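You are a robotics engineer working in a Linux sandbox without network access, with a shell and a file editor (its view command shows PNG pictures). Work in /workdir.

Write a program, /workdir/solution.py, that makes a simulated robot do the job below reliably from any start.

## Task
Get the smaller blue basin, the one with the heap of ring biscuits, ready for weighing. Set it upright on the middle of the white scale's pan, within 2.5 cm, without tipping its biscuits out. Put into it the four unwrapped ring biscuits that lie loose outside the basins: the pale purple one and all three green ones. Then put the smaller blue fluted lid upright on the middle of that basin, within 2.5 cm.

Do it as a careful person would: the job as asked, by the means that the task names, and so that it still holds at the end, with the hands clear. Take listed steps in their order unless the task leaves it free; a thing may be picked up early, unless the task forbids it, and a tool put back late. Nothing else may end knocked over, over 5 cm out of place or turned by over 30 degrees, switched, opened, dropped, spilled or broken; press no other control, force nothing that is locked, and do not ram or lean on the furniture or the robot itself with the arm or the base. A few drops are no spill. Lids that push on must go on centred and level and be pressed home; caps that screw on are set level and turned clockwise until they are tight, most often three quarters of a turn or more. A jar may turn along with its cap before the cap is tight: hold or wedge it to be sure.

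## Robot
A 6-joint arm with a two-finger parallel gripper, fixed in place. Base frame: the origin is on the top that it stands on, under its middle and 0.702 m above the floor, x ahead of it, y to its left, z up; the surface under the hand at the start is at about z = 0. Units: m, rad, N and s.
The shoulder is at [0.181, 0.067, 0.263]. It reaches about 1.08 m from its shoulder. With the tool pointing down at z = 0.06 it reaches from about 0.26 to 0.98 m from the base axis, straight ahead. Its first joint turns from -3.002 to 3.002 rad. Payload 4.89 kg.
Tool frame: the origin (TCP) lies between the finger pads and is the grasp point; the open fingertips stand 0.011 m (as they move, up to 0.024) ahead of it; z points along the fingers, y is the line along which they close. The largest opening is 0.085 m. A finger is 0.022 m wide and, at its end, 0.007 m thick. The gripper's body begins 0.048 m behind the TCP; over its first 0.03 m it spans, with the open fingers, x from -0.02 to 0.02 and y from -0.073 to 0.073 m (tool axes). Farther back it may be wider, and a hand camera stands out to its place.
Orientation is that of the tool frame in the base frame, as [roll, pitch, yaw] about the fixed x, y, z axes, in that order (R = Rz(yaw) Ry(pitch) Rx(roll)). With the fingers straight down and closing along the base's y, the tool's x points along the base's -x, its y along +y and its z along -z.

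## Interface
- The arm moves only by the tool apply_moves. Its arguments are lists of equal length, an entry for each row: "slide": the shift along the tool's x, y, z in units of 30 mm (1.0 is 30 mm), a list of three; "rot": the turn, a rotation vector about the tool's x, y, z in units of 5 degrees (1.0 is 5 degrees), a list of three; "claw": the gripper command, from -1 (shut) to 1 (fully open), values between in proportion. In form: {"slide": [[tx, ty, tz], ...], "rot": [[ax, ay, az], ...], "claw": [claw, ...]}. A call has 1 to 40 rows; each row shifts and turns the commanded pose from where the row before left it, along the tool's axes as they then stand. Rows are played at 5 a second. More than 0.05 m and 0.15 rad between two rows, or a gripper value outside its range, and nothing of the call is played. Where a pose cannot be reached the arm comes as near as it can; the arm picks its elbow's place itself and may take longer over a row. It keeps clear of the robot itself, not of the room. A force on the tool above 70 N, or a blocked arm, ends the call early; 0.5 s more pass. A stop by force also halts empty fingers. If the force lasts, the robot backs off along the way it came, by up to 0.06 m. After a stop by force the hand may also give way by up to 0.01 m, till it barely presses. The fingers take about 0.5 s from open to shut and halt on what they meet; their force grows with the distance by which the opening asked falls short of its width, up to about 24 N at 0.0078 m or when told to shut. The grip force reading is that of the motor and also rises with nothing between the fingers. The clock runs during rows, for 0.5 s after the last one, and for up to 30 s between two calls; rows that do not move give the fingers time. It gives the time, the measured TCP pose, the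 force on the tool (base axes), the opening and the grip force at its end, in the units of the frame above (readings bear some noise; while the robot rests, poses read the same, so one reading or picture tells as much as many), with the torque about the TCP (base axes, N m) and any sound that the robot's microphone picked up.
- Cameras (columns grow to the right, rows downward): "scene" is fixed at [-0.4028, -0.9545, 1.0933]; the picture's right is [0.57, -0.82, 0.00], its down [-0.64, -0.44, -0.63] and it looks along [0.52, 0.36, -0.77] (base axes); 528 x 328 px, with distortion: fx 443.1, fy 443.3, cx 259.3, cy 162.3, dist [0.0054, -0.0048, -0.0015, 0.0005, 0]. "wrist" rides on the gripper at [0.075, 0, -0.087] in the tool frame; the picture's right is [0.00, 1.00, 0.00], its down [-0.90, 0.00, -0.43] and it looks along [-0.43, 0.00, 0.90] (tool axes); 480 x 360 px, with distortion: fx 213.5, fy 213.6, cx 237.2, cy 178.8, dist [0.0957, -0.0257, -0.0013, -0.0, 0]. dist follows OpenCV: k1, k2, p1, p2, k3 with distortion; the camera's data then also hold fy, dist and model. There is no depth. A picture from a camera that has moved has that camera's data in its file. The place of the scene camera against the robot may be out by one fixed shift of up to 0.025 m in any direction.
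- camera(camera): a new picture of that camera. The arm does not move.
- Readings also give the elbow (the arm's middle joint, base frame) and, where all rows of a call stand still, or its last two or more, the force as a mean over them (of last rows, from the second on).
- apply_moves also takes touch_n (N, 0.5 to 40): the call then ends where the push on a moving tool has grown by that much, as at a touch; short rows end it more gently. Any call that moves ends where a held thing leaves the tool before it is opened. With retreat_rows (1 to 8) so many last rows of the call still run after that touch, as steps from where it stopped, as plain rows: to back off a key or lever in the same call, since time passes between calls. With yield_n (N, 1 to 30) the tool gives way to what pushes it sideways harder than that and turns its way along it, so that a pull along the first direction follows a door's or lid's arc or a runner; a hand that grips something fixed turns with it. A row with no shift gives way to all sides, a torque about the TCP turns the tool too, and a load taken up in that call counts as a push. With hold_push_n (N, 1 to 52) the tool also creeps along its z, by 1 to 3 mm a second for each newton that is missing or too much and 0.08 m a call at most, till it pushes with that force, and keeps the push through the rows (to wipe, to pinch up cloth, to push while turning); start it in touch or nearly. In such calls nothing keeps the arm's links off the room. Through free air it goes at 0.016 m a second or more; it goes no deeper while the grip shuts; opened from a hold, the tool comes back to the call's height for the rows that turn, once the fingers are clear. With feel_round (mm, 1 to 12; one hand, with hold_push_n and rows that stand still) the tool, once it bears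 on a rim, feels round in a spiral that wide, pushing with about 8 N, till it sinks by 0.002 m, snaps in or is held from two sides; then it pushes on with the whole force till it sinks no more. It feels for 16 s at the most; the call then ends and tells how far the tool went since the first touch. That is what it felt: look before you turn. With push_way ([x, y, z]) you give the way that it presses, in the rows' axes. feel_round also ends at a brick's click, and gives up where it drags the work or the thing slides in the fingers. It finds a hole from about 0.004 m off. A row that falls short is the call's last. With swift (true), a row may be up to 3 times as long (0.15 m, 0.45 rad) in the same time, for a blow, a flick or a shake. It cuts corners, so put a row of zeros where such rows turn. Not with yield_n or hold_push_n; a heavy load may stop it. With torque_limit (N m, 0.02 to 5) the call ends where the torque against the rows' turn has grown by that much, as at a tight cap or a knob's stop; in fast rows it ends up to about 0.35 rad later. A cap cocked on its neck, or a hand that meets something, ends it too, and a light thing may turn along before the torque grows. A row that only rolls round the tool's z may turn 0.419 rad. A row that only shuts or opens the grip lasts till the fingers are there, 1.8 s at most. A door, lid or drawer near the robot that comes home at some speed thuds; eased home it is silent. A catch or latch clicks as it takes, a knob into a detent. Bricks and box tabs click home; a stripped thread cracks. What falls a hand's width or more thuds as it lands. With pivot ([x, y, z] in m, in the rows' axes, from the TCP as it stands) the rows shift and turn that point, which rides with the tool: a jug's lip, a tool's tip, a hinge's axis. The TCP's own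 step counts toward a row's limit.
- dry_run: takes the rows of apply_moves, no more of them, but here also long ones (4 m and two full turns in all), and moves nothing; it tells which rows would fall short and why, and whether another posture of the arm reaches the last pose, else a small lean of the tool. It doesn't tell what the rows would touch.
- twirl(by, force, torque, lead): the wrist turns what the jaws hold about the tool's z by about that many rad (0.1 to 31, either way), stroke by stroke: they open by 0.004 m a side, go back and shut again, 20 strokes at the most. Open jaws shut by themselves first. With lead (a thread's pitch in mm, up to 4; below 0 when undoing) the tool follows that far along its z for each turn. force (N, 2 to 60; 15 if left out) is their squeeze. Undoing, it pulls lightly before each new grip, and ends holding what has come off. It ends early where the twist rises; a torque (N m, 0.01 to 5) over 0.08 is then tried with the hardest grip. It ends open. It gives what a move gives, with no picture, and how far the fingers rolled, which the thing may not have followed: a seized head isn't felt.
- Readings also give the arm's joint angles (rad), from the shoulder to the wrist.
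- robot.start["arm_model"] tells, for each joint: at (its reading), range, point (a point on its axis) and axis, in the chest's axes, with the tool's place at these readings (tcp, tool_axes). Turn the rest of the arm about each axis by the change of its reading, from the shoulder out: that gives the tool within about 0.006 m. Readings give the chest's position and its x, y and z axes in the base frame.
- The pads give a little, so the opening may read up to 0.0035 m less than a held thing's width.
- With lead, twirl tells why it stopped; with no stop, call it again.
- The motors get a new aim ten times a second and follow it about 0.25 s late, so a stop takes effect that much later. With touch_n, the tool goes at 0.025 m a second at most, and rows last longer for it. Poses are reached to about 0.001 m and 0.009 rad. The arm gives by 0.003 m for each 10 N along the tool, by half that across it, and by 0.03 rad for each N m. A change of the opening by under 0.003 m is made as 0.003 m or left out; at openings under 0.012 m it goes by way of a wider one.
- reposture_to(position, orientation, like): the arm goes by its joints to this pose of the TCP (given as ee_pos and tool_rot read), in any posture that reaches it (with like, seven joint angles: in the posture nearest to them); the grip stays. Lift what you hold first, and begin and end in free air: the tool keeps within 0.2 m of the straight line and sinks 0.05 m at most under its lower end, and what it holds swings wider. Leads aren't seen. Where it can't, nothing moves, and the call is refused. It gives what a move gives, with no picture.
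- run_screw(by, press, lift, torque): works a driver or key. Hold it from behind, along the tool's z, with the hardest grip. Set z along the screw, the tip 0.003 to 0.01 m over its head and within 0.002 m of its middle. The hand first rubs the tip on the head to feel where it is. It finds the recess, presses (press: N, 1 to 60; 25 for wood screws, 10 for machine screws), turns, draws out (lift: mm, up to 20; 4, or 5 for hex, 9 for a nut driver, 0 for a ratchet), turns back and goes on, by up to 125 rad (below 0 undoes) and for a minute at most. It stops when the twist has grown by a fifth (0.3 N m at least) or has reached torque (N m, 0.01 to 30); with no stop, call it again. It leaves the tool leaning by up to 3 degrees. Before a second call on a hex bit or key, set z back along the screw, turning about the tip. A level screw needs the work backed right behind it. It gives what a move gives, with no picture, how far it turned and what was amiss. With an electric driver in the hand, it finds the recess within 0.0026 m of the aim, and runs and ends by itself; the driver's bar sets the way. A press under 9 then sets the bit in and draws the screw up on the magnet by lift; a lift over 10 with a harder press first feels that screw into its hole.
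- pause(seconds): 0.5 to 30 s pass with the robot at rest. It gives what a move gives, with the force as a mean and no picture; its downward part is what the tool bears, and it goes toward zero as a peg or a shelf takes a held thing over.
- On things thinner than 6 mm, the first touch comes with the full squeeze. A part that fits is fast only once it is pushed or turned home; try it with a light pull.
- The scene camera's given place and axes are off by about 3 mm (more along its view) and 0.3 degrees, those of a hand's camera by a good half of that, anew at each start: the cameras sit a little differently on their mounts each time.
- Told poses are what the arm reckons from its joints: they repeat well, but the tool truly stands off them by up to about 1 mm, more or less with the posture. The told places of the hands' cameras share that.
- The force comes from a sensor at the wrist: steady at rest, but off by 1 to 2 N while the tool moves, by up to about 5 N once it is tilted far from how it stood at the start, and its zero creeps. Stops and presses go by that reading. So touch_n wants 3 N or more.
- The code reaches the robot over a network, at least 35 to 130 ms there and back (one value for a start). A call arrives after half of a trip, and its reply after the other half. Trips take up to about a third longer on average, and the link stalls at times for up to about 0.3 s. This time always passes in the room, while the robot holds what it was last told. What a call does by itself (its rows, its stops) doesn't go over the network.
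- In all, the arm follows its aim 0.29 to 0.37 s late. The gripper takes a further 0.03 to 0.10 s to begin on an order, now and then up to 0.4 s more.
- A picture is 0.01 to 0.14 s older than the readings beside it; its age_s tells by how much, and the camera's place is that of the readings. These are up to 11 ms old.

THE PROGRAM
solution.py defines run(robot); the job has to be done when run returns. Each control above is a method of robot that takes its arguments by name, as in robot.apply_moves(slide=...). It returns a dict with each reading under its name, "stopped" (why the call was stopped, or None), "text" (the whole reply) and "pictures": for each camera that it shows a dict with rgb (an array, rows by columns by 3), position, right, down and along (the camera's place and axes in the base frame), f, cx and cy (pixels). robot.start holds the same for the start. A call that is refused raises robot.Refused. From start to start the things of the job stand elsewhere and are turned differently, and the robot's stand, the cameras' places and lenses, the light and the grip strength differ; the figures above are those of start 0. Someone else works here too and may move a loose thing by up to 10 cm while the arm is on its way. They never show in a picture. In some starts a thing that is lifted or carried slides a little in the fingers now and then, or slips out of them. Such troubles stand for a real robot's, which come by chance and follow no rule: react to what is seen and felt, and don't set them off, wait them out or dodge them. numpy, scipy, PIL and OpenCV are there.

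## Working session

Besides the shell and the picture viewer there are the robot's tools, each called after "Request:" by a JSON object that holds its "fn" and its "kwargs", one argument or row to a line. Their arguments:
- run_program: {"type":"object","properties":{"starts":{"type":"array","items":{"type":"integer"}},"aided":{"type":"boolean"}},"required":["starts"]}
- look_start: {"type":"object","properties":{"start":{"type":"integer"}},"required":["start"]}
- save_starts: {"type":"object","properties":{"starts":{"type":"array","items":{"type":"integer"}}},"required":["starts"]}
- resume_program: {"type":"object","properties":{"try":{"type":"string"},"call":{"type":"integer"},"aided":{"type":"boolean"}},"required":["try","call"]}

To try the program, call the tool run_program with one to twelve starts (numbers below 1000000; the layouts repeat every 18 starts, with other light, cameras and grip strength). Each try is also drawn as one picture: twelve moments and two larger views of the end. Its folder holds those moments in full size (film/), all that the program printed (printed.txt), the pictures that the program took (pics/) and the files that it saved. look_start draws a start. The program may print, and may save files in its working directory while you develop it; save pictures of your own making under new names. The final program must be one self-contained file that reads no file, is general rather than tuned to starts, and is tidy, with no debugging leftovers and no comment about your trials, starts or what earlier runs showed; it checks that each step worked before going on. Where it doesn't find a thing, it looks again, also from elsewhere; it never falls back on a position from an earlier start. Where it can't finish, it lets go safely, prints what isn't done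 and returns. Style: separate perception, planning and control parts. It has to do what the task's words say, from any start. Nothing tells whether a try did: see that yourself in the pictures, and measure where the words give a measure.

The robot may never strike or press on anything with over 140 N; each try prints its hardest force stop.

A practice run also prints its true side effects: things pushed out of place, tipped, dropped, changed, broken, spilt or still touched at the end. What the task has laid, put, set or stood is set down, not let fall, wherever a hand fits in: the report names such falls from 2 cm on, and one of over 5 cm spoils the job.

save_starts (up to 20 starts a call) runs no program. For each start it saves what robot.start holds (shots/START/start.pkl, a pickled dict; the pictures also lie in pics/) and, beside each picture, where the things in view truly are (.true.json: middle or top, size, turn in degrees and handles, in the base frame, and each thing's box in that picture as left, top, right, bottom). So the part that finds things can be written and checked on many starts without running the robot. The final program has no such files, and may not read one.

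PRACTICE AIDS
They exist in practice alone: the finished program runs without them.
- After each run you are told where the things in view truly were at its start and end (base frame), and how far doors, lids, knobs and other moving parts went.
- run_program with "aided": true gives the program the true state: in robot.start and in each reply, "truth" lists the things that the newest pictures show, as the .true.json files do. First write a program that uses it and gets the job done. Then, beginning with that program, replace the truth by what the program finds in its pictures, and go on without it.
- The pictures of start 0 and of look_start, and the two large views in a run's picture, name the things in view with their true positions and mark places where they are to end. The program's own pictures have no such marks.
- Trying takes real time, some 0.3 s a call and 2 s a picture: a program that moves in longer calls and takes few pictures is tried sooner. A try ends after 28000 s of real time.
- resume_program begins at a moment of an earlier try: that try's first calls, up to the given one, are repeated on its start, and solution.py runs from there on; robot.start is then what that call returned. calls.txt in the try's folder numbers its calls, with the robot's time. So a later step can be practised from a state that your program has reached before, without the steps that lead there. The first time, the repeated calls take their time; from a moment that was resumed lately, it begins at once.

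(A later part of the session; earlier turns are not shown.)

View /workdir/view/scene0.png

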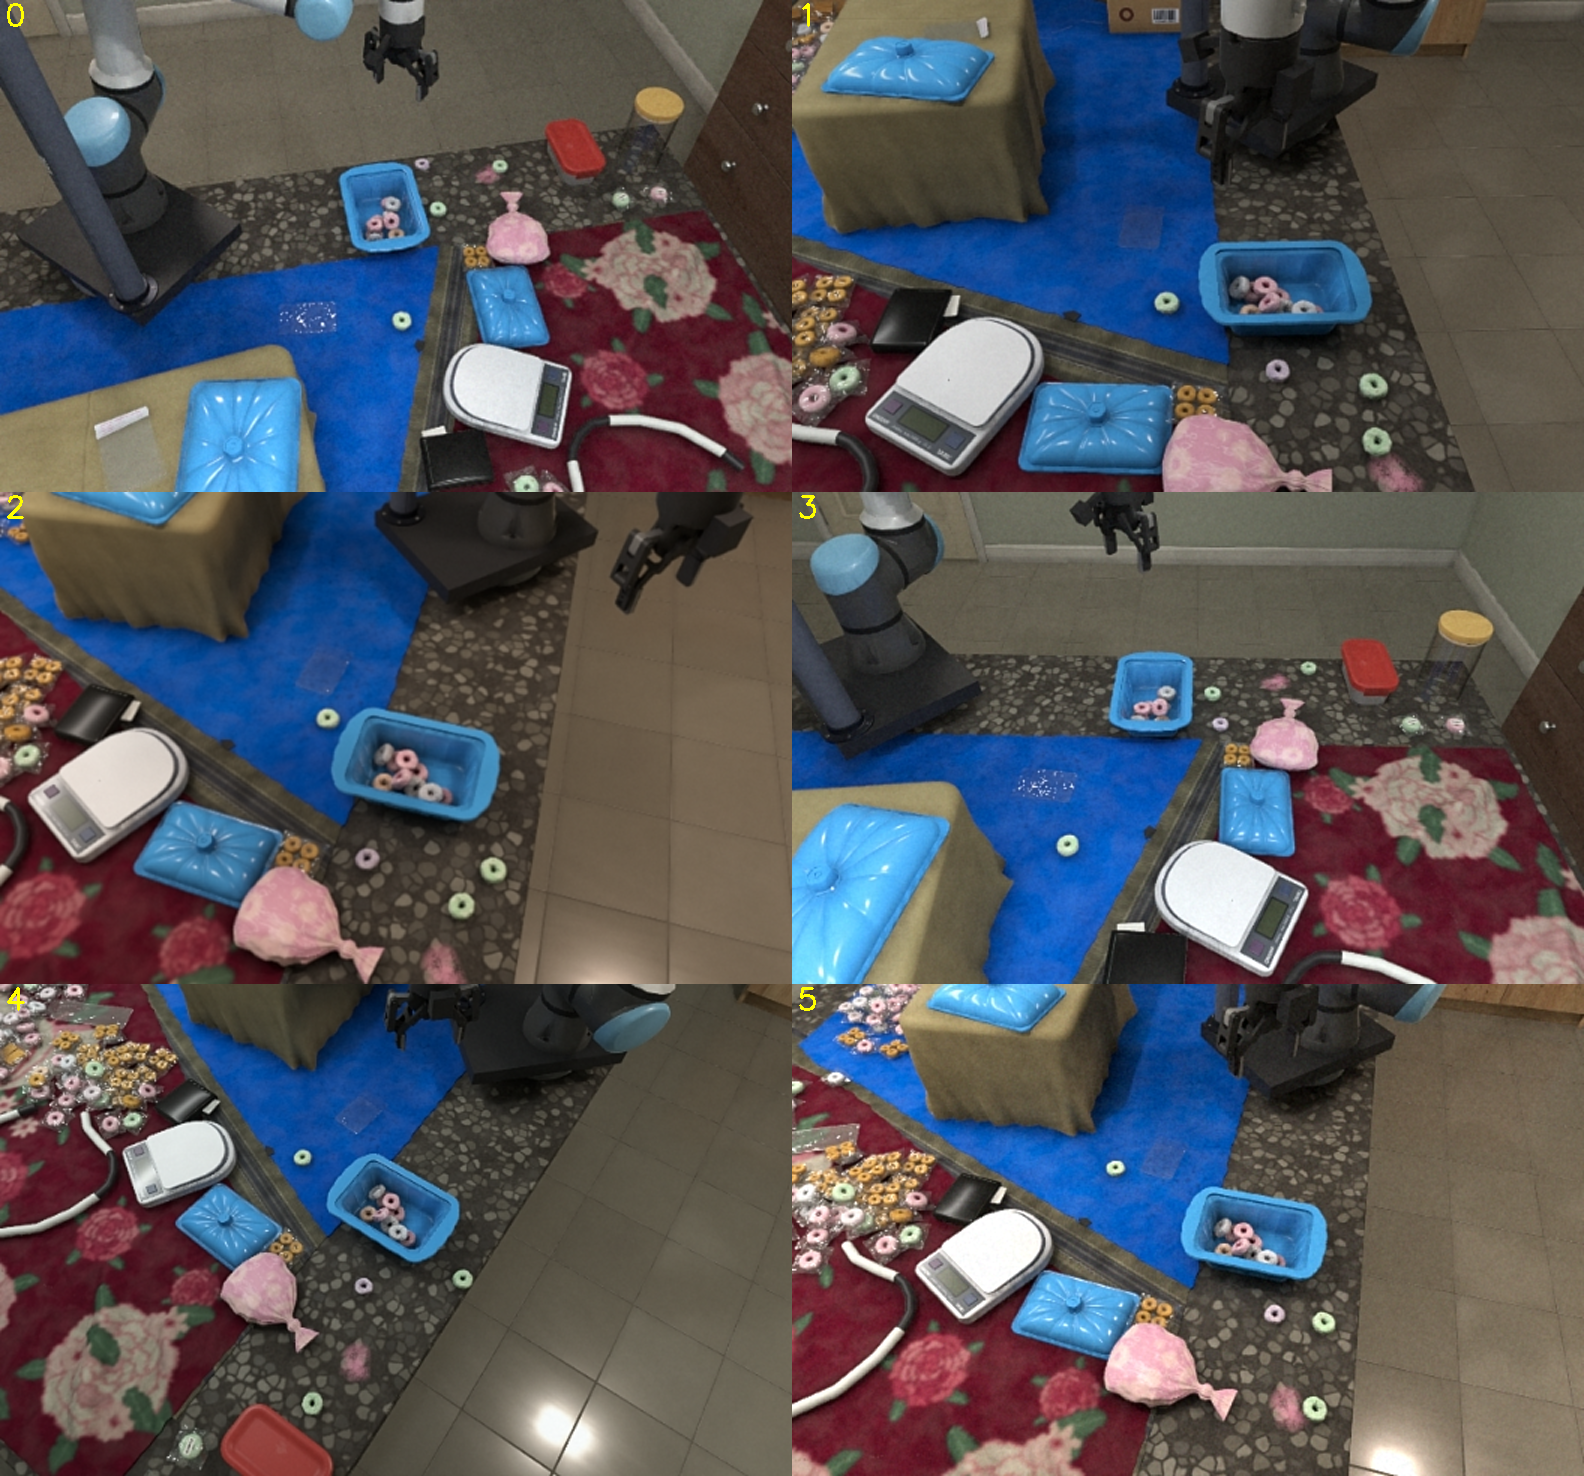

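View /workdir/view/scene1.png

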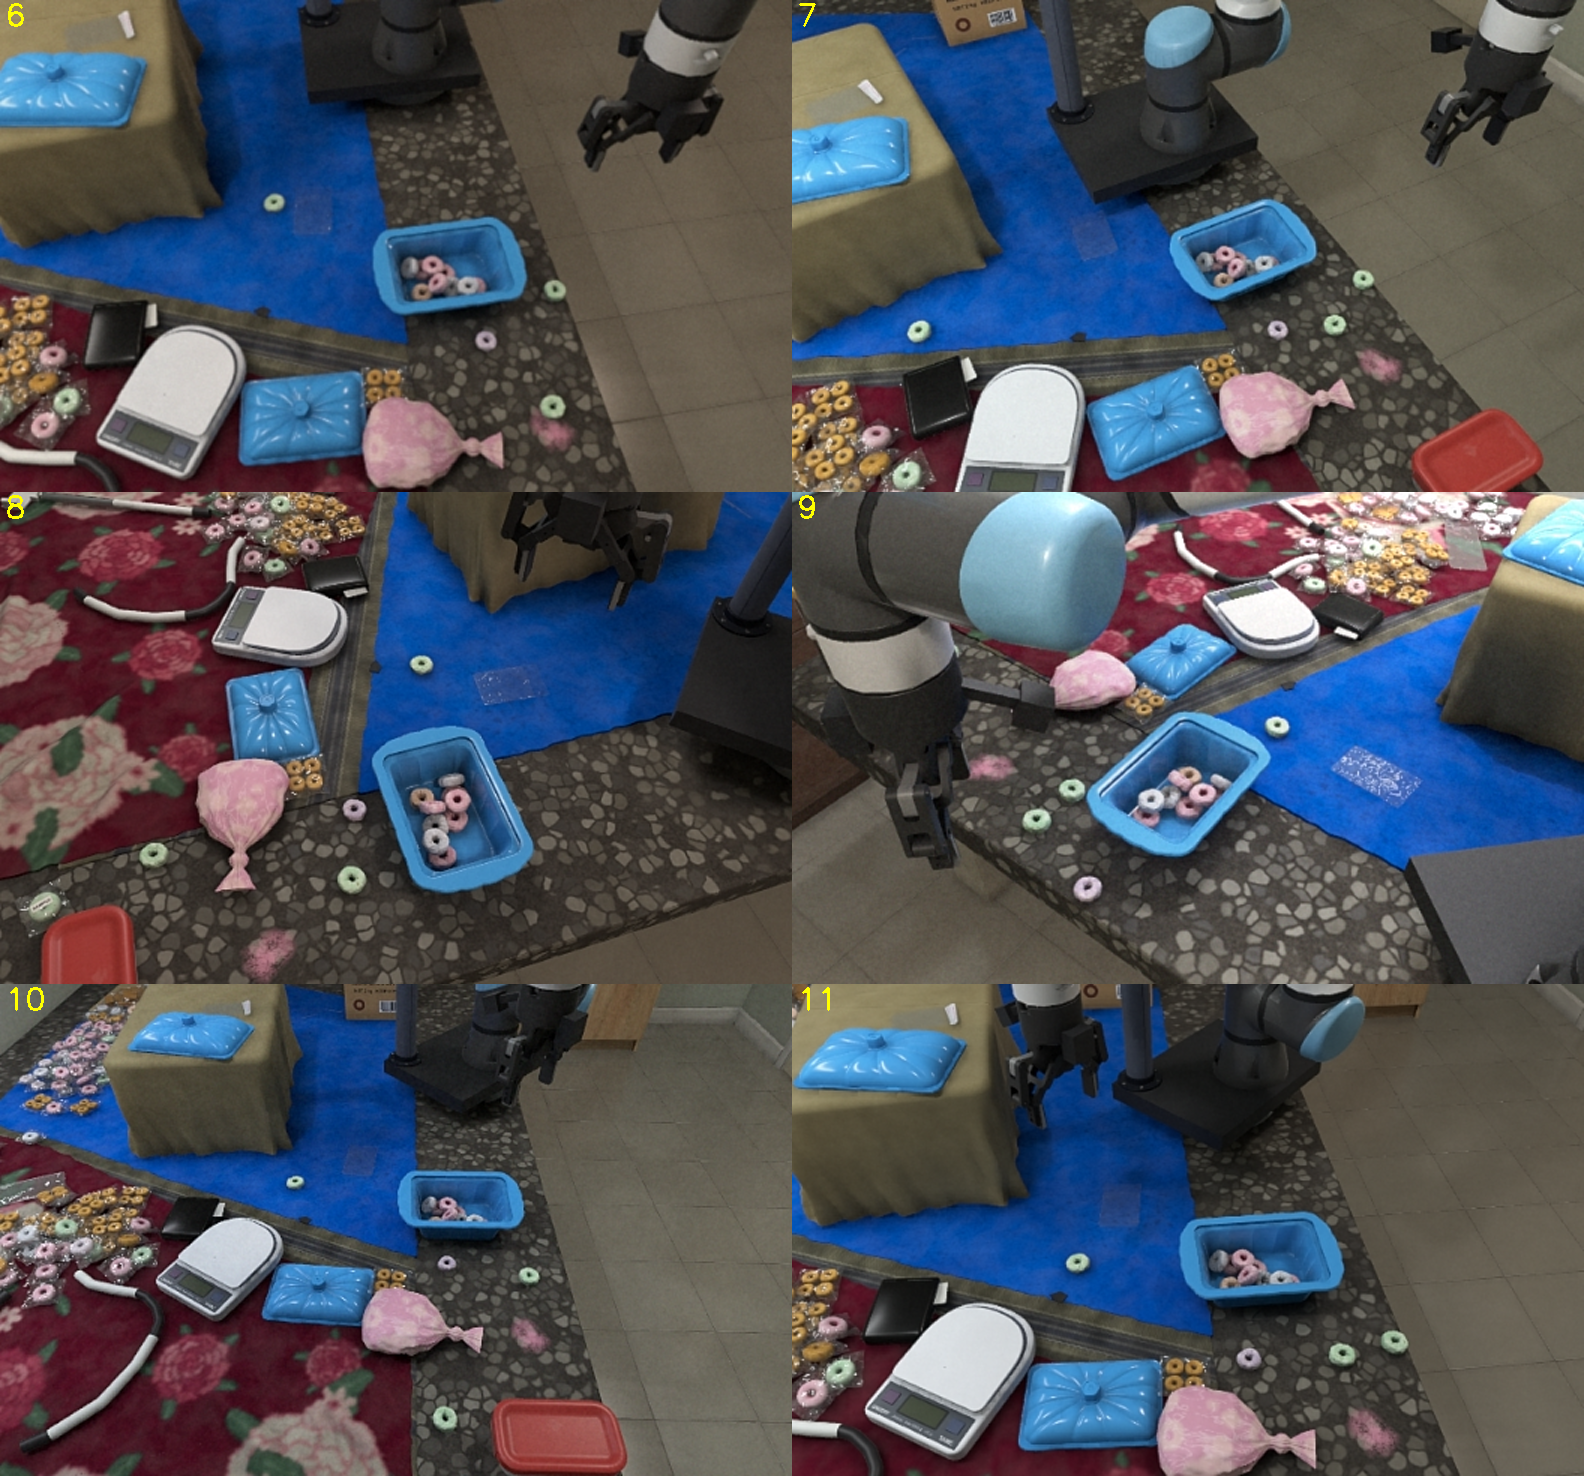

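View /workdir/view/scene2.png

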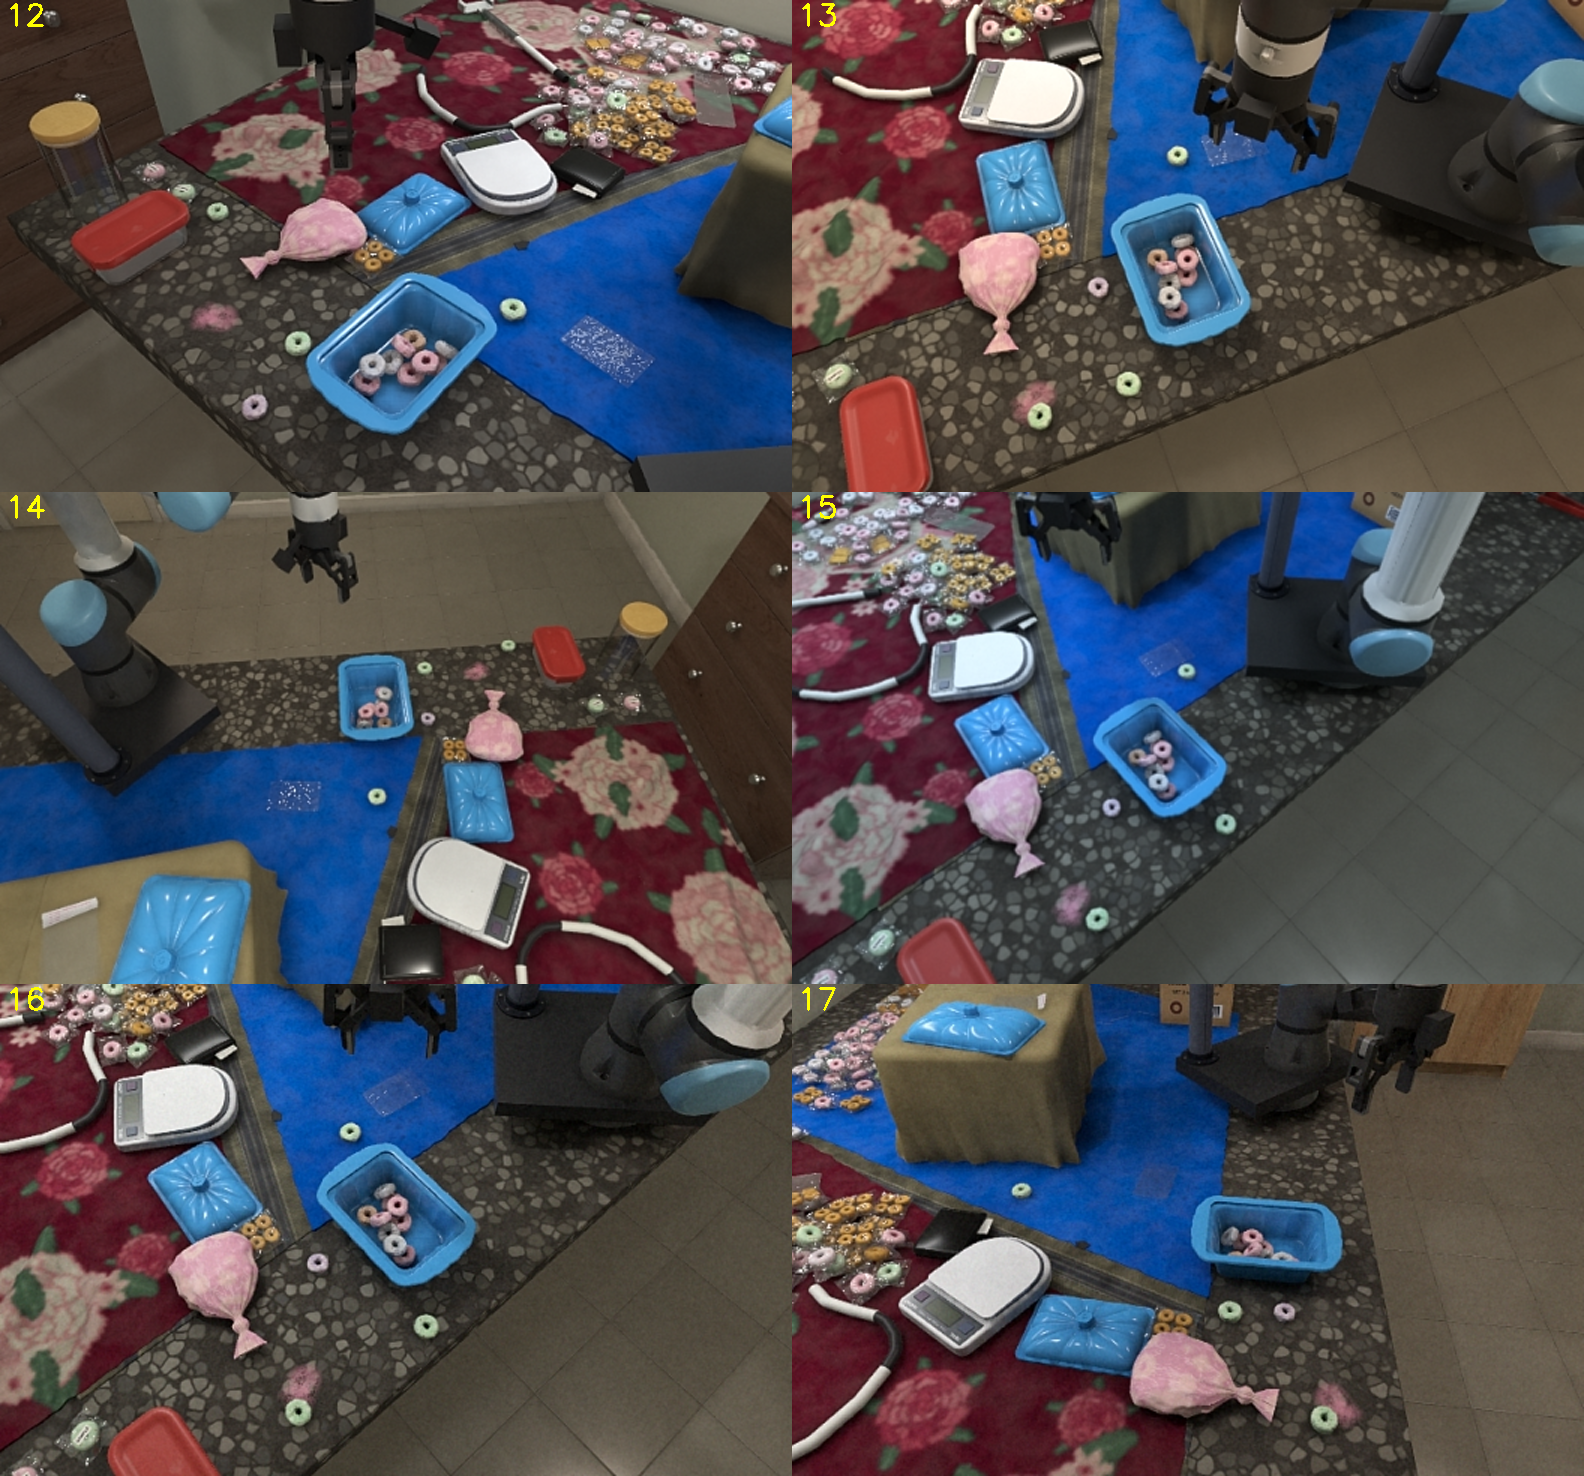

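```bash
cd /workdir; mkdir -p dev; cat > dev/base.py <<'EOF'
import numpy as np, cv2, pickle
from scipy.spatial.transform import Rotation as Rot

def rot_of(r): return Rot.from_euler('xyz', r['tool_rot']).as_matrix()
def down(yaw, pitch=0.0, roll=0.0):
    """tool z down, tool x pointing at heading yaw; then pitch about tool y, roll about tool x"""
    R=np.array([[np.cos(yaw),np.sin(yaw),0],[np.sin(yaw),-np.cos(yaw),0],[0,0,-1.]])
    return R@Rot.from_rotvec([0,pitch,0]).as_matrix()@Rot.from_rotvec([roll,0,0]).as_matrix()
class Arm:
    def __init__(s,robot):
        s.robot=robot; s.last=robot.start; s.claw=1.0
        s.p=np.array(s.last['ee_pos']); s.R=rot_of(s.last); s.n=0
    def rows(s,p,R,step=0.045,turn=0.13,n=None):
        rv=Rot.from_matrix(s.R.T@R).as_rotvec()
        n=n or max(1,int(np.ceil(max(np.linalg.norm(p-s.p)/step,np.linalg.norm(rv)/turn))))
        sl=[];ro=[];Rc=s.R.copy()
        for i in range(n):
            sl.append((Rc.T@(p-s.p)/n/0.03).tolist()); ro.append((rv/n/np.radians(5)).tolist())
            Rc=Rc@Rot.from_rotvec(rv/n).as_matrix()
        return sl,ro
    def go(s,p,R=None,claw=None,step=0.045,turn=0.13,hold=0,**kw):
        p=np.array(p,float); R=s.R if R is None else R
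        if claw is not None: s.claw=claw
        sl,ro=s.rows(p,R,step,turn)
        sl+=[[0,0,0]]*hold; ro+=[[0,0,0]]*hold
        for i in range(0,len(sl),40):
            r=s.robot.apply_moves(slide=sl[i:i+40],rot=ro[i:i+40],claw=[s.claw]*len(sl[i:i+40]),**kw)
            s.last=r
            if r['stopped']: break
        s.p=p; s.R=R
        if r['stopped']:
            s.p=np.array(r['ee_pos']); s.R=rot_of(r)
        print('go',np.round(p,4),'->',r['ee_pos'],r['tool_rot'],'F',r['force'],'T',r['wrist_torque'],'gap',r['finger_gap'],r['finger_force'],r['stopped'],list(r.get('pictures',{})))
        return r
    def save(s,name,r=None):
        pickle.dump(r or s.last,open(name+'.pkl','wb'))
def thing(r,name):
    return [t for t in r['truth'] if t['name']==name]
EOF
cat dev/base.py > solution.py; cat >> solution.py <<'EOF'
def run(robot):
    a=Arm(robot)
    T=robot.start['truth']
    print(type(T), str(T)[:300])
    b=np.array([0.379,-0.406,0.034]); by=np.radians(135)
    l=np.array([0.335,-0.73,0.028]); sc=np.array([0.16,-0.8,0.043])
    k=0
    def view(target,yaw,dist,pitch):
        nonlocal k
        R=down(yaw,pitch)
        along=R@np.array([-0.43,0,0.903]); cam=np.array(target)-along*dist
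        p=cam-R@np.array([0.075,0,-0.087])
        r=a.go(p,R,hold=1)
        if k==0: print(r['text']); print(r.keys())
        a.save(f'v{k}',r); k+=1
    P=np.radians(25.4)
    view(b,np.radians(135),0.30,P)
    view(b,np.radians(135),0.22,P)
    view(b,np.radians(135),0.26,-0.3)
    view(b,np.radians(225),0.26,-0.3)
    view(b,np.radians(225),0.24,P)
    view(l,np.radians(225),0.24,P)
    view(l,np.radians(135),0.20,P)
    view(l,np.radians(135),0.22,-0.4)
    view(sc,np.radians(106),0.25,P)
    view(sc,np.radians(106),0.25,-0.2)
    r=robot.camera(camera='scene'); print(r['text']); print(r.keys())
EOF
```

```text
(no output)
```

Request:
{"fn": "run_program", "kwargs": {
  "starts": [0],
  "aided": true
}}

```text
start 0: the program ran to its end; ended at 24 s after 11 calls; force stops 0; side effects: none; picture: runs/002_start0/film.png
truly, at the start (base frame, m): small serving basin middle [0.379, -0.406, 0.034], turned 135.0 degrees; scale pan top [0.16, -0.8, 0.043], turned 16.0 degrees; ring biscuit middle [0.578, -0.38, 0.007], turned -92.0 degrees; ring biscuit middle [0.674, -0.535, 0.008], turned -13.0 degrees; ring biscuit middle [0.187, -0.581, 0.014], turned 149.0 degrees; ring biscuit middle [0.478, -0.485, 0.008], turned 17.0 degrees; small fluted lid middle [0.335, -0.73, 0.028], turned 132.0 degrees; ring biscuit middle [0.42, -0.403, 0.025], turned 81.0 degrees; ring biscuit middle [0.376, -0.429, 0.03], turned 149.0 degrees; ring biscuit middle [0.394, -0.415, 0.017], turned -118.0 degrees; ring biscuit middle [0.349, -0.404, 0.026], turned -145.0 degrees; ring biscuit middle [0.428, -0.388, 0.011], turned 129.0 degrees; ring biscuit middle [0.369, -0.397, 0.011], turned -74.0 degrees; ring biscuit middle [0.361, -0.452, 0.011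], turned -28.0 degrees; ring biscuit middle [0.317, -0.427, 0.019], turned -38.0 degrees; ring biscuit middle [0.335, -0.412, 0.011], turned 32.0 degrees
truly, at the end (base frame, m): small serving basin middle [0.379, -0.406, 0.034], turned 135.0 degrees; scale pan top [0.16, -0.8, 0.043], turned 16.0 degrees; ring biscuit middle [0.578, -0.38, 0.007], turned -92.0 degrees; ring biscuit middle [0.674, -0.535, 0.008], turned -13.0 degrees; ring biscuit middle [0.187, -0.581, 0.014], turned 149.0 degrees; small fluted lid middle [0.335, -0.73, 0.028], turned 132.0 degrees; digital scale middle [0.164, -0.815, 0.024], turned 16.0 degrees; rubber scrap middle [0.165, -0.637, 0.008], turned 135.0 degrees; paper receipt middle [0.007, -0.777, 0.019], its own corners [[0.048, -0.759, 0.019], [0.017, -0.733, 0.019], [-0.035, -0.795, 0.019], [-0.004, -0.82, 0.019]], 100% lying open; scale tare key middle [0.235, -0.874, 0.033], slid to -0.0 (shut 0.0, open 0.002); wallet flap middle [0.009, -0.807, 0.026], turned to -0.0 degrees (shut 0.0, open 175.0); scale power key middle [0.135, -0.902, 0.033], slid to -0.0 (shut 0.0, open 0.002); leather wallet middle [0.005, -0.81, 0.013], turned 132.0 degrees; ring biscuit packet middle [0.034, -0.925, 0.015], turned 144.0 degrees; ring biscuit packet middle [-0.038, -0.892, 0.023], turned 173.0 degrees; ring biscuit packet middle [0.045, -0.965, 0.026], turned -171.0 degrees
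truly, parts that move: scale tare key slides from 0 (shut) to 2 (open) mm: -0 at the start, -0 to -0 on the way, -0 at the end; scale power key slides from 0 (shut) to 2 (open) mm: -0 at the start, -0 to -0 on the way, -0 at the end; wallet flap turns from 0 (shut) to 175 (open) degrees: -0 at the start, -0 to -0 on the way, -0 at the end
<class 'list'> [{'name': 'small serving basin', 'centre': [0.379, -0.406, 0.034], 'size': [0.163, 0.244, 0.068], 'yaw': 135.0, 'tilt': 0, 'foot_top_z': [0.0, 0.068]}, {'name': 'scale pan', 'top': [0.16, -0.8, 0.043], 'size': [0.128, 0.128], 'yaw': 16.0}, {'name': 'ring biscuit', 'centre': [0.578, -0.38, 0.007], 's
go [ 0.4003 -0.4273  0.2233] -> [0.4002, -0.4273, 0.2233] [-3.137, -0.443, 2.354] F [-0.5, -0.2, -1.3] T [0.09, 0.0, 0.0] gap 0.0853 0.0 None []
time: 2.2
ee_pos: [0.4002, -0.4273, 0.2233]
tool_rot: [-3.137, -0.443, 2.354]
force: [-0.5, -0.2, -1.3]
wrist_torque: [0.09, 0.0, 0.0]
finger_gap: 0.0853
finger_force: 0.0
joint angles: [-1.087, 0.456, 0.0, 1.539, 1.571, 1.702, -0.272]
elbow: [0.153, -0.162, 0.6452]
joints allow a turn about the tool's z of: [3.316, -2.793]
chest position: [0.0, 0.0, 0.2628]
chest axes: [[1.0, 0.0, 0.0], [0.0, 1.0, 0.0], [0.0, 0.0, 1.0]]
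dict_keys(['stopped', 'text', 'time', 'ee_pos', 'tool_rot', 'force', 'wrist_torque', 'finger_gap', 'finger_force', 'joint angles', 'elbow', "joints allow a turn about the tool's z of", 'chest position', 'chest axes', 'truth', 'pictures'])
go [ 0.4003 -0.4273  0.1433] -> [0.4001, -0.4271, 0.1431] [-3.139, -0.444, 2.356] F [-0.6, -0.7, -1.2] T [0.14, -0.02, -0.02] gap 0.0853 0.1 None []
go [ 0.3233 -0.3503  0.1643] -> [0.3228, -0.3507, 0.1646] [3.14, 0.303, 2.358] F [0.7, 0.1, -0.2] T [-0.02, 0.08, -0.04] gap 0.0853 0.1 None []
go [ 0.3233 -0.4617  0.1643] -> [0.3228, -0.4621, 0.1644] [-3.14, 0.3, -2.36] F [0.9, 0.1, 0.4] T [-0.03, 0.15, 0.02] gap 0.0853 0.0 None []
go [ 0.4003 -0.3847  0.1633] -> [0.4005, -0.3845, 0.1638] [-3.14, -0.447, -2.36] F [-1.8, -0.7, -1.5] T [0.03, -0.18, 0.05] gap 0.0853 0.0 None []
go [ 0.3563 -0.7087  0.1573] -> [0.3554, -0.7088, 0.1576] [-3.141, -0.445, -2.36] F [-1.8, 0.4, -0.8] T [-0.08, -0.2, 0.1] gap 0.0853 0.1 None []
go [ 0.3564 -0.7514  0.1173] -> [0.3558, -0.7511, 0.1176] [-3.138, -0.443, 2.354] F [-1.3, -0.5, -1.0] T [0.11, -0.09, -0.04] gap 0.0853 0.1 None []
go [ 0.2915 -0.6865  0.1232] -> [0.2905, -0.6859, 0.1233] [3.142, 0.4, 2.354] F [0.5, 0.5, -0.4] T [-0.08, 0.04, -0.06] gap 0.0853 0.0 None []
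go [ 0.1683 -0.829   0.1823] -> [0.1819, -0.8125, 0.1755] [3.119, -0.342, 1.918] F [-0.2, -0.6, -0.9] T [0.12, 0.0, 0.0] gap 0.0853 0.1 None []
go [ 0.1436 -0.7429  0.1725] -> [0.153, -0.728, 0.1564] [3.117, 0.295, 1.899] F [-0.1, -0.2, -0.3] T [0.01, -0.05, -0.02] gap 0.0853 0.0 None []
taken
dict_keys(['stopped', 'text', 'taken', 'truth', 'pictures'])
```

```bash
cd /workdir; cat dev/base.py > solution.py; cat >> solution.py <<'EOF'
def run(robot):
    a=Arm(robot)
    b=np.array([0.379,-0.406,0.034]); by=np.radians(135)
    l=np.array([0.335,-0.73,0.028]); sc=np.array([0.16,-0.8,0.043])
    k=0
    def view(target,yaw,dist,pitch):
        nonlocal k
        R=down(yaw,pitch)
        along=R@np.array([-0.43,0,0.903]); cam=np.array(target)-along*dist
        p=cam-R@np.array([0.075,0,-0.087])
        r=a.go(p,R,hold=1)
        print(r['joint angles'])
        c=robot.camera(camera='wrist')
        c['ee_pos']=r['ee_pos']; c['tool_rot']=r['tool_rot']; c['q']=r['joint angles']
        a.save(f'v{k}',c); k+=1
    P=np.radians(25.4)
    view(b,np.radians(135),0.30,P)
    view(b,np.radians(135),0.20,P)
    view(b,np.radians(135),0.22,-0.45)
    view(b,np.radians(225),0.22,-0.45)
    view(b,np.radians(225),0.20,P)
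    view(l,np.radians(225),0.24,P)
    view(l,np.radians(135),0.18,P)
    view(l,np.radians(135),0.19,-0.5)
    view(sc,np.radians(106),0.25,0.0)
    view(sc,np.radians(106),0.20,-0.3)
    sl,ro=a.rows(a.p+[0,-0.2,0],a.R)
    r=robot.dry_run(slide=sl,rot=ro,claw=[1]*len(sl)); print(r)
EOF
```

```text
(no output)
```

Request:
{"fn": "run_program", "kwargs": {
  "starts": [0]
}}

```text
start 0: the program ran to its end; ended at 24 s after 21 calls; force stops 0; side effects: none; picture: runs/003_start0/film.png
truly, at the start (base frame, m): small serving basin middle [0.379, -0.406, 0.034], turned 135.0 degrees; scale pan top [0.16, -0.8, 0.043], turned 16.0 degrees; ring biscuit middle [0.578, -0.38, 0.007], turned -92.0 degrees; ring biscuit middle [0.674, -0.535, 0.008], turned -13.0 degrees; ring biscuit middle [0.187, -0.581, 0.014], turned 149.0 degrees; ring biscuit middle [0.478, -0.485, 0.008], turned 17.0 degrees; small fluted lid middle [0.335, -0.73, 0.028], turned 132.0 degrees; ring biscuit middle [0.42, -0.403, 0.025], turned 81.0 degrees; ring biscuit middle [0.376, -0.429, 0.03], turned 149.0 degrees; ring biscuit middle [0.394, -0.415, 0.017], turned -118.0 degrees; ring biscuit middle [0.349, -0.404, 0.026], turned -145.0 degrees; ring biscuit middle [0.428, -0.388, 0.011], turned 129.0 degrees; ring biscuit middle [0.369, -0.397, 0.011], turned -74.0 degrees; ring biscuit middle [0.361, -0.452, 0.011], turned -28.0 degrees; ring biscuit middle [0.317, -0.427, 0.019], turned -38.0 degrees; ring biscuit middle [0.335, -0.412, 0.011], turned 32.0 degrees
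truly, at the end (base frame, m): small serving basin middle [0.379, -0.406, 0.034], turned 135.0 degrees; scale pan top [0.16, -0.8, 0.043], turned 16.0 degrees; ring biscuit middle [0.578, -0.38, 0.007], turned -92.0 degrees; ring biscuit middle [0.674, -0.535, 0.008], turned -13.0 degrees; ring biscuit middle [0.187, -0.581, 0.014], turned 149.0 degrees; ring biscuit middle [0.478, -0.485, 0.008], turned 17.0 degrees; small fluted lid middle [0.335, -0.73, 0.028], turned 132.0 degrees; digital scale middle [0.164, -0.815, 0.024], turned 16.0 degrees; scale power key middle [0.135, -0.902, 0.033], slid to -0.0 (shut 0.0, open 0.002); scale tare key middle [0.235, -0.874, 0.033], slid to -0.0 (shut 0.0, open 0.002); rubber scrap middle [0.165, -0.637, 0.008], turned 135.0 degrees; wallet flap middle [0.009, -0.807, 0.026], turned to -0.0 degrees (shut 0.0, open 175.0); paper receipt middle [0.007, -0.777, 0.019], its own corners [[0.048, -0.759, 0.019], [0.017, -0.733, 0.019], [-0.035, -0.795, 0.019], [-0.004, -0.82, 0.019]], 100% lying open; leather wallet middle [0.005, -0.81, 0.013], turned 132.0 degrees; ring biscuit packet middle [0.034, -0.925, 0.015], turned 144.0 degrees; ring biscuit packet middle [0.045, -0.965, 0.026], turned -171.0 degrees
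truly, parts that move: scale tare key slides from 0 (shut) to 2 (open) mm: -0 at the start, -0 to -0 on the way, -0 at the end; scale power key slides from 0 (shut) to 2 (open) mm: -0 at the start, -0 to -0 on the way, -0 at the end; wallet flap turns from 0 (shut) to 175 (open) degrees: -0 at the start, -0 to -0 on the way, -0 at the end
go [ 0.4003 -0.4273  0.2233] -> [0.3997, -0.427, 0.2237] [-3.138, -0.443, 2.356] F [-0.4, -0.3, -1.5] T [0.1, 0.03, 0.0] gap 0.0853 0.0 None []
[-1.087, 0.454, 0.0, 1.541, 1.571, 1.702, -0.274]
go [ 0.4004 -0.4274  0.1233] -> [0.3996, -0.4273, 0.1236] [-3.138, -0.443, 2.358] F [-1.0, -0.5, -1.2] T [0.12, -0.07, -0.01] gap 0.0853 0.0 None []
[-1.087, 0.574, 0.0, 1.642, 1.794, 1.702, -0.276]
go [ 0.3322 -0.3592  0.126 ] -> [0.3323, -0.3594, 0.1266] [-3.136, 0.454, 2.363] F [1.1, 0.2, -0.3] T [-0.04, 0.1, -0.09] gap 0.0853 0.1 None []
[-1.36, 0.232, 0.0, 2.574, 3.197, 1.332, -0.532]
go [ 0.3322 -0.4528  0.126 ] -> [0.3318, -0.4529, 0.1263] [-3.138, 0.45, -2.358] F [1.1, 0.5, -0.1] T [-0.07, 0.15, 0.03] gap 0.0853 0.1 None []
[-1.454, 0.421, 0.0, 1.939, 2.073, 1.22, -2.288]
go [ 0.4004 -0.3846  0.1233] -> [0.4001, -0.3848, 0.1234] [-3.14, -0.443, -2.354] F [-1.9, -0.6, -1.3] T [0.01, -0.19, 0.06] gap 0.0853 0.1 None []
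[-0.908, 0.408, 0.0, 2.103, 2.573, 2.011, -1.709]
go [ 0.3563 -0.7087  0.1573] -> [0.3554, -0.709, 0.1574] [-3.14, -0.442, -2.356] F [-1.5, 0.2, -0.5] T [-0.04, -0.18, 0.08] gap 0.0853 0.1 None []
[-1.229, 0.768, 0.0, 1.377, 2.346, 1.965, -2.056]
go [ 0.3564 -0.7514  0.0973] -> [0.3555, -0.7507, 0.0974] [-3.138, -0.445, 2.358] F [-0.6, -0.3, -0.6] T [0.08, -0.04, 0.0] gap 0.0853 0.1 None []
[-1.297, 1.295, 0.0, 0.337, 1.241, 1.787, -0.471]
go [ 0.3022 -0.6972  0.099 ] -> [0.3017, -0.697, 0.0998] [-3.14, 0.501, 2.358] F [0.4, 0.5, 0.5] T [-0.03, 0.05, -0.07] gap 0.0853 0.0 None []
[-1.529, 0.728, 0.0, 1.737, 2.848, 1.239, -0.681]
go [ 0.151  -0.7688  0.1818] -> [0.15, -0.7686, 0.1821] [-3.14, 0.0, 1.854] F [0.1, -0.1, -0.2] T [0.02, 0.02, -0.03] gap 0.0853 0.1 None []
[-1.627, 0.773, 0.0, 1.171, 1.946, 1.573, -0.34]
go [ 0.1495 -0.7633  0.1292] -> [0.1487, -0.7635, 0.1293] [3.14, 0.298, 1.853] F [-0.3, 0.2, 0.0] T [-0.03, -0.06, 0.0] gap 0.0853 0.0 None []
[-1.665, 0.733, 0.0, 1.517, 2.527, 1.461, -0.363]
{'stopped': None, 'text': 'every row is in reach', 'every row is in reach': '', 'pictures': {}}
```

```bash
cd /workdir; ls runs/003_start0 runs/003_start0/*/; cat runs/003_start0/calls.txt | cut -c1-200 | head; python3 -c "
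import pickle,cv2,numpy as np
def m(ks,name):
    ims=[cv2.resize(pickle.load(open(f'runs/003_start0/v{k}.pkl','rb'))['pictures']['wrist']['rgb'][:,:,::-1],(840,630),interpolation=cv2.INTER_CUBIC) for k in ks]
    cv2.imwrite(name,np.vstack([np.hstack(ims[i:i+2]) for i in range(0,len(ims),2)]))
m([0,1,2,3],'view/a.png'); m([4,5,6,7,8,9],'view/b.png')
"
```

```text
runs/003_start0:
calls.txt
film
film.png
pics
printed.txt
solution.py
v0.pkl
v1.pkl
v2.pkl
v3.pkl
v4.pkl
v5.pkl
v6.pkl
v7.pkl
v8.pkl
v9.pkl

runs/003_start0/film/:
00_0s.png
01_0s.png
02_6s.png
03_6s.png
04_12s.png
05_12s.png
06_18s.png
07_18s.png
08_24s.png
09_24s.png
10_24s.png
11_24s.png

runs/003_start0/pics/:
000_scene.json
000_scene.png
000_wrist.json
000_wrist.png
002_wrist.json
002_wrist.png
004_wrist.json
004_wrist.png
007_wrist.json
007_wrist.png
009_wrist.json
009_wrist.png
012_wrist.json
012_wrist.png
014_wrist.json
014_wrist.png
017_wrist.json
017_wrist.png
019_wrist.json
019_wrist.png
021_wrist.json
021_wrist.png
024_wrist.json
024_wrist.png
1 2.3 s apply_moves
2 2.3 s camera
3 3.8 s apply_moves
4 3.8 s camera
5 6.2 s apply_moves
6 6.2 s camera
7 9.7 s apply_moves
8 9.8 s camera
9 12.0 s apply_moves
10 12.1 s camera
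```

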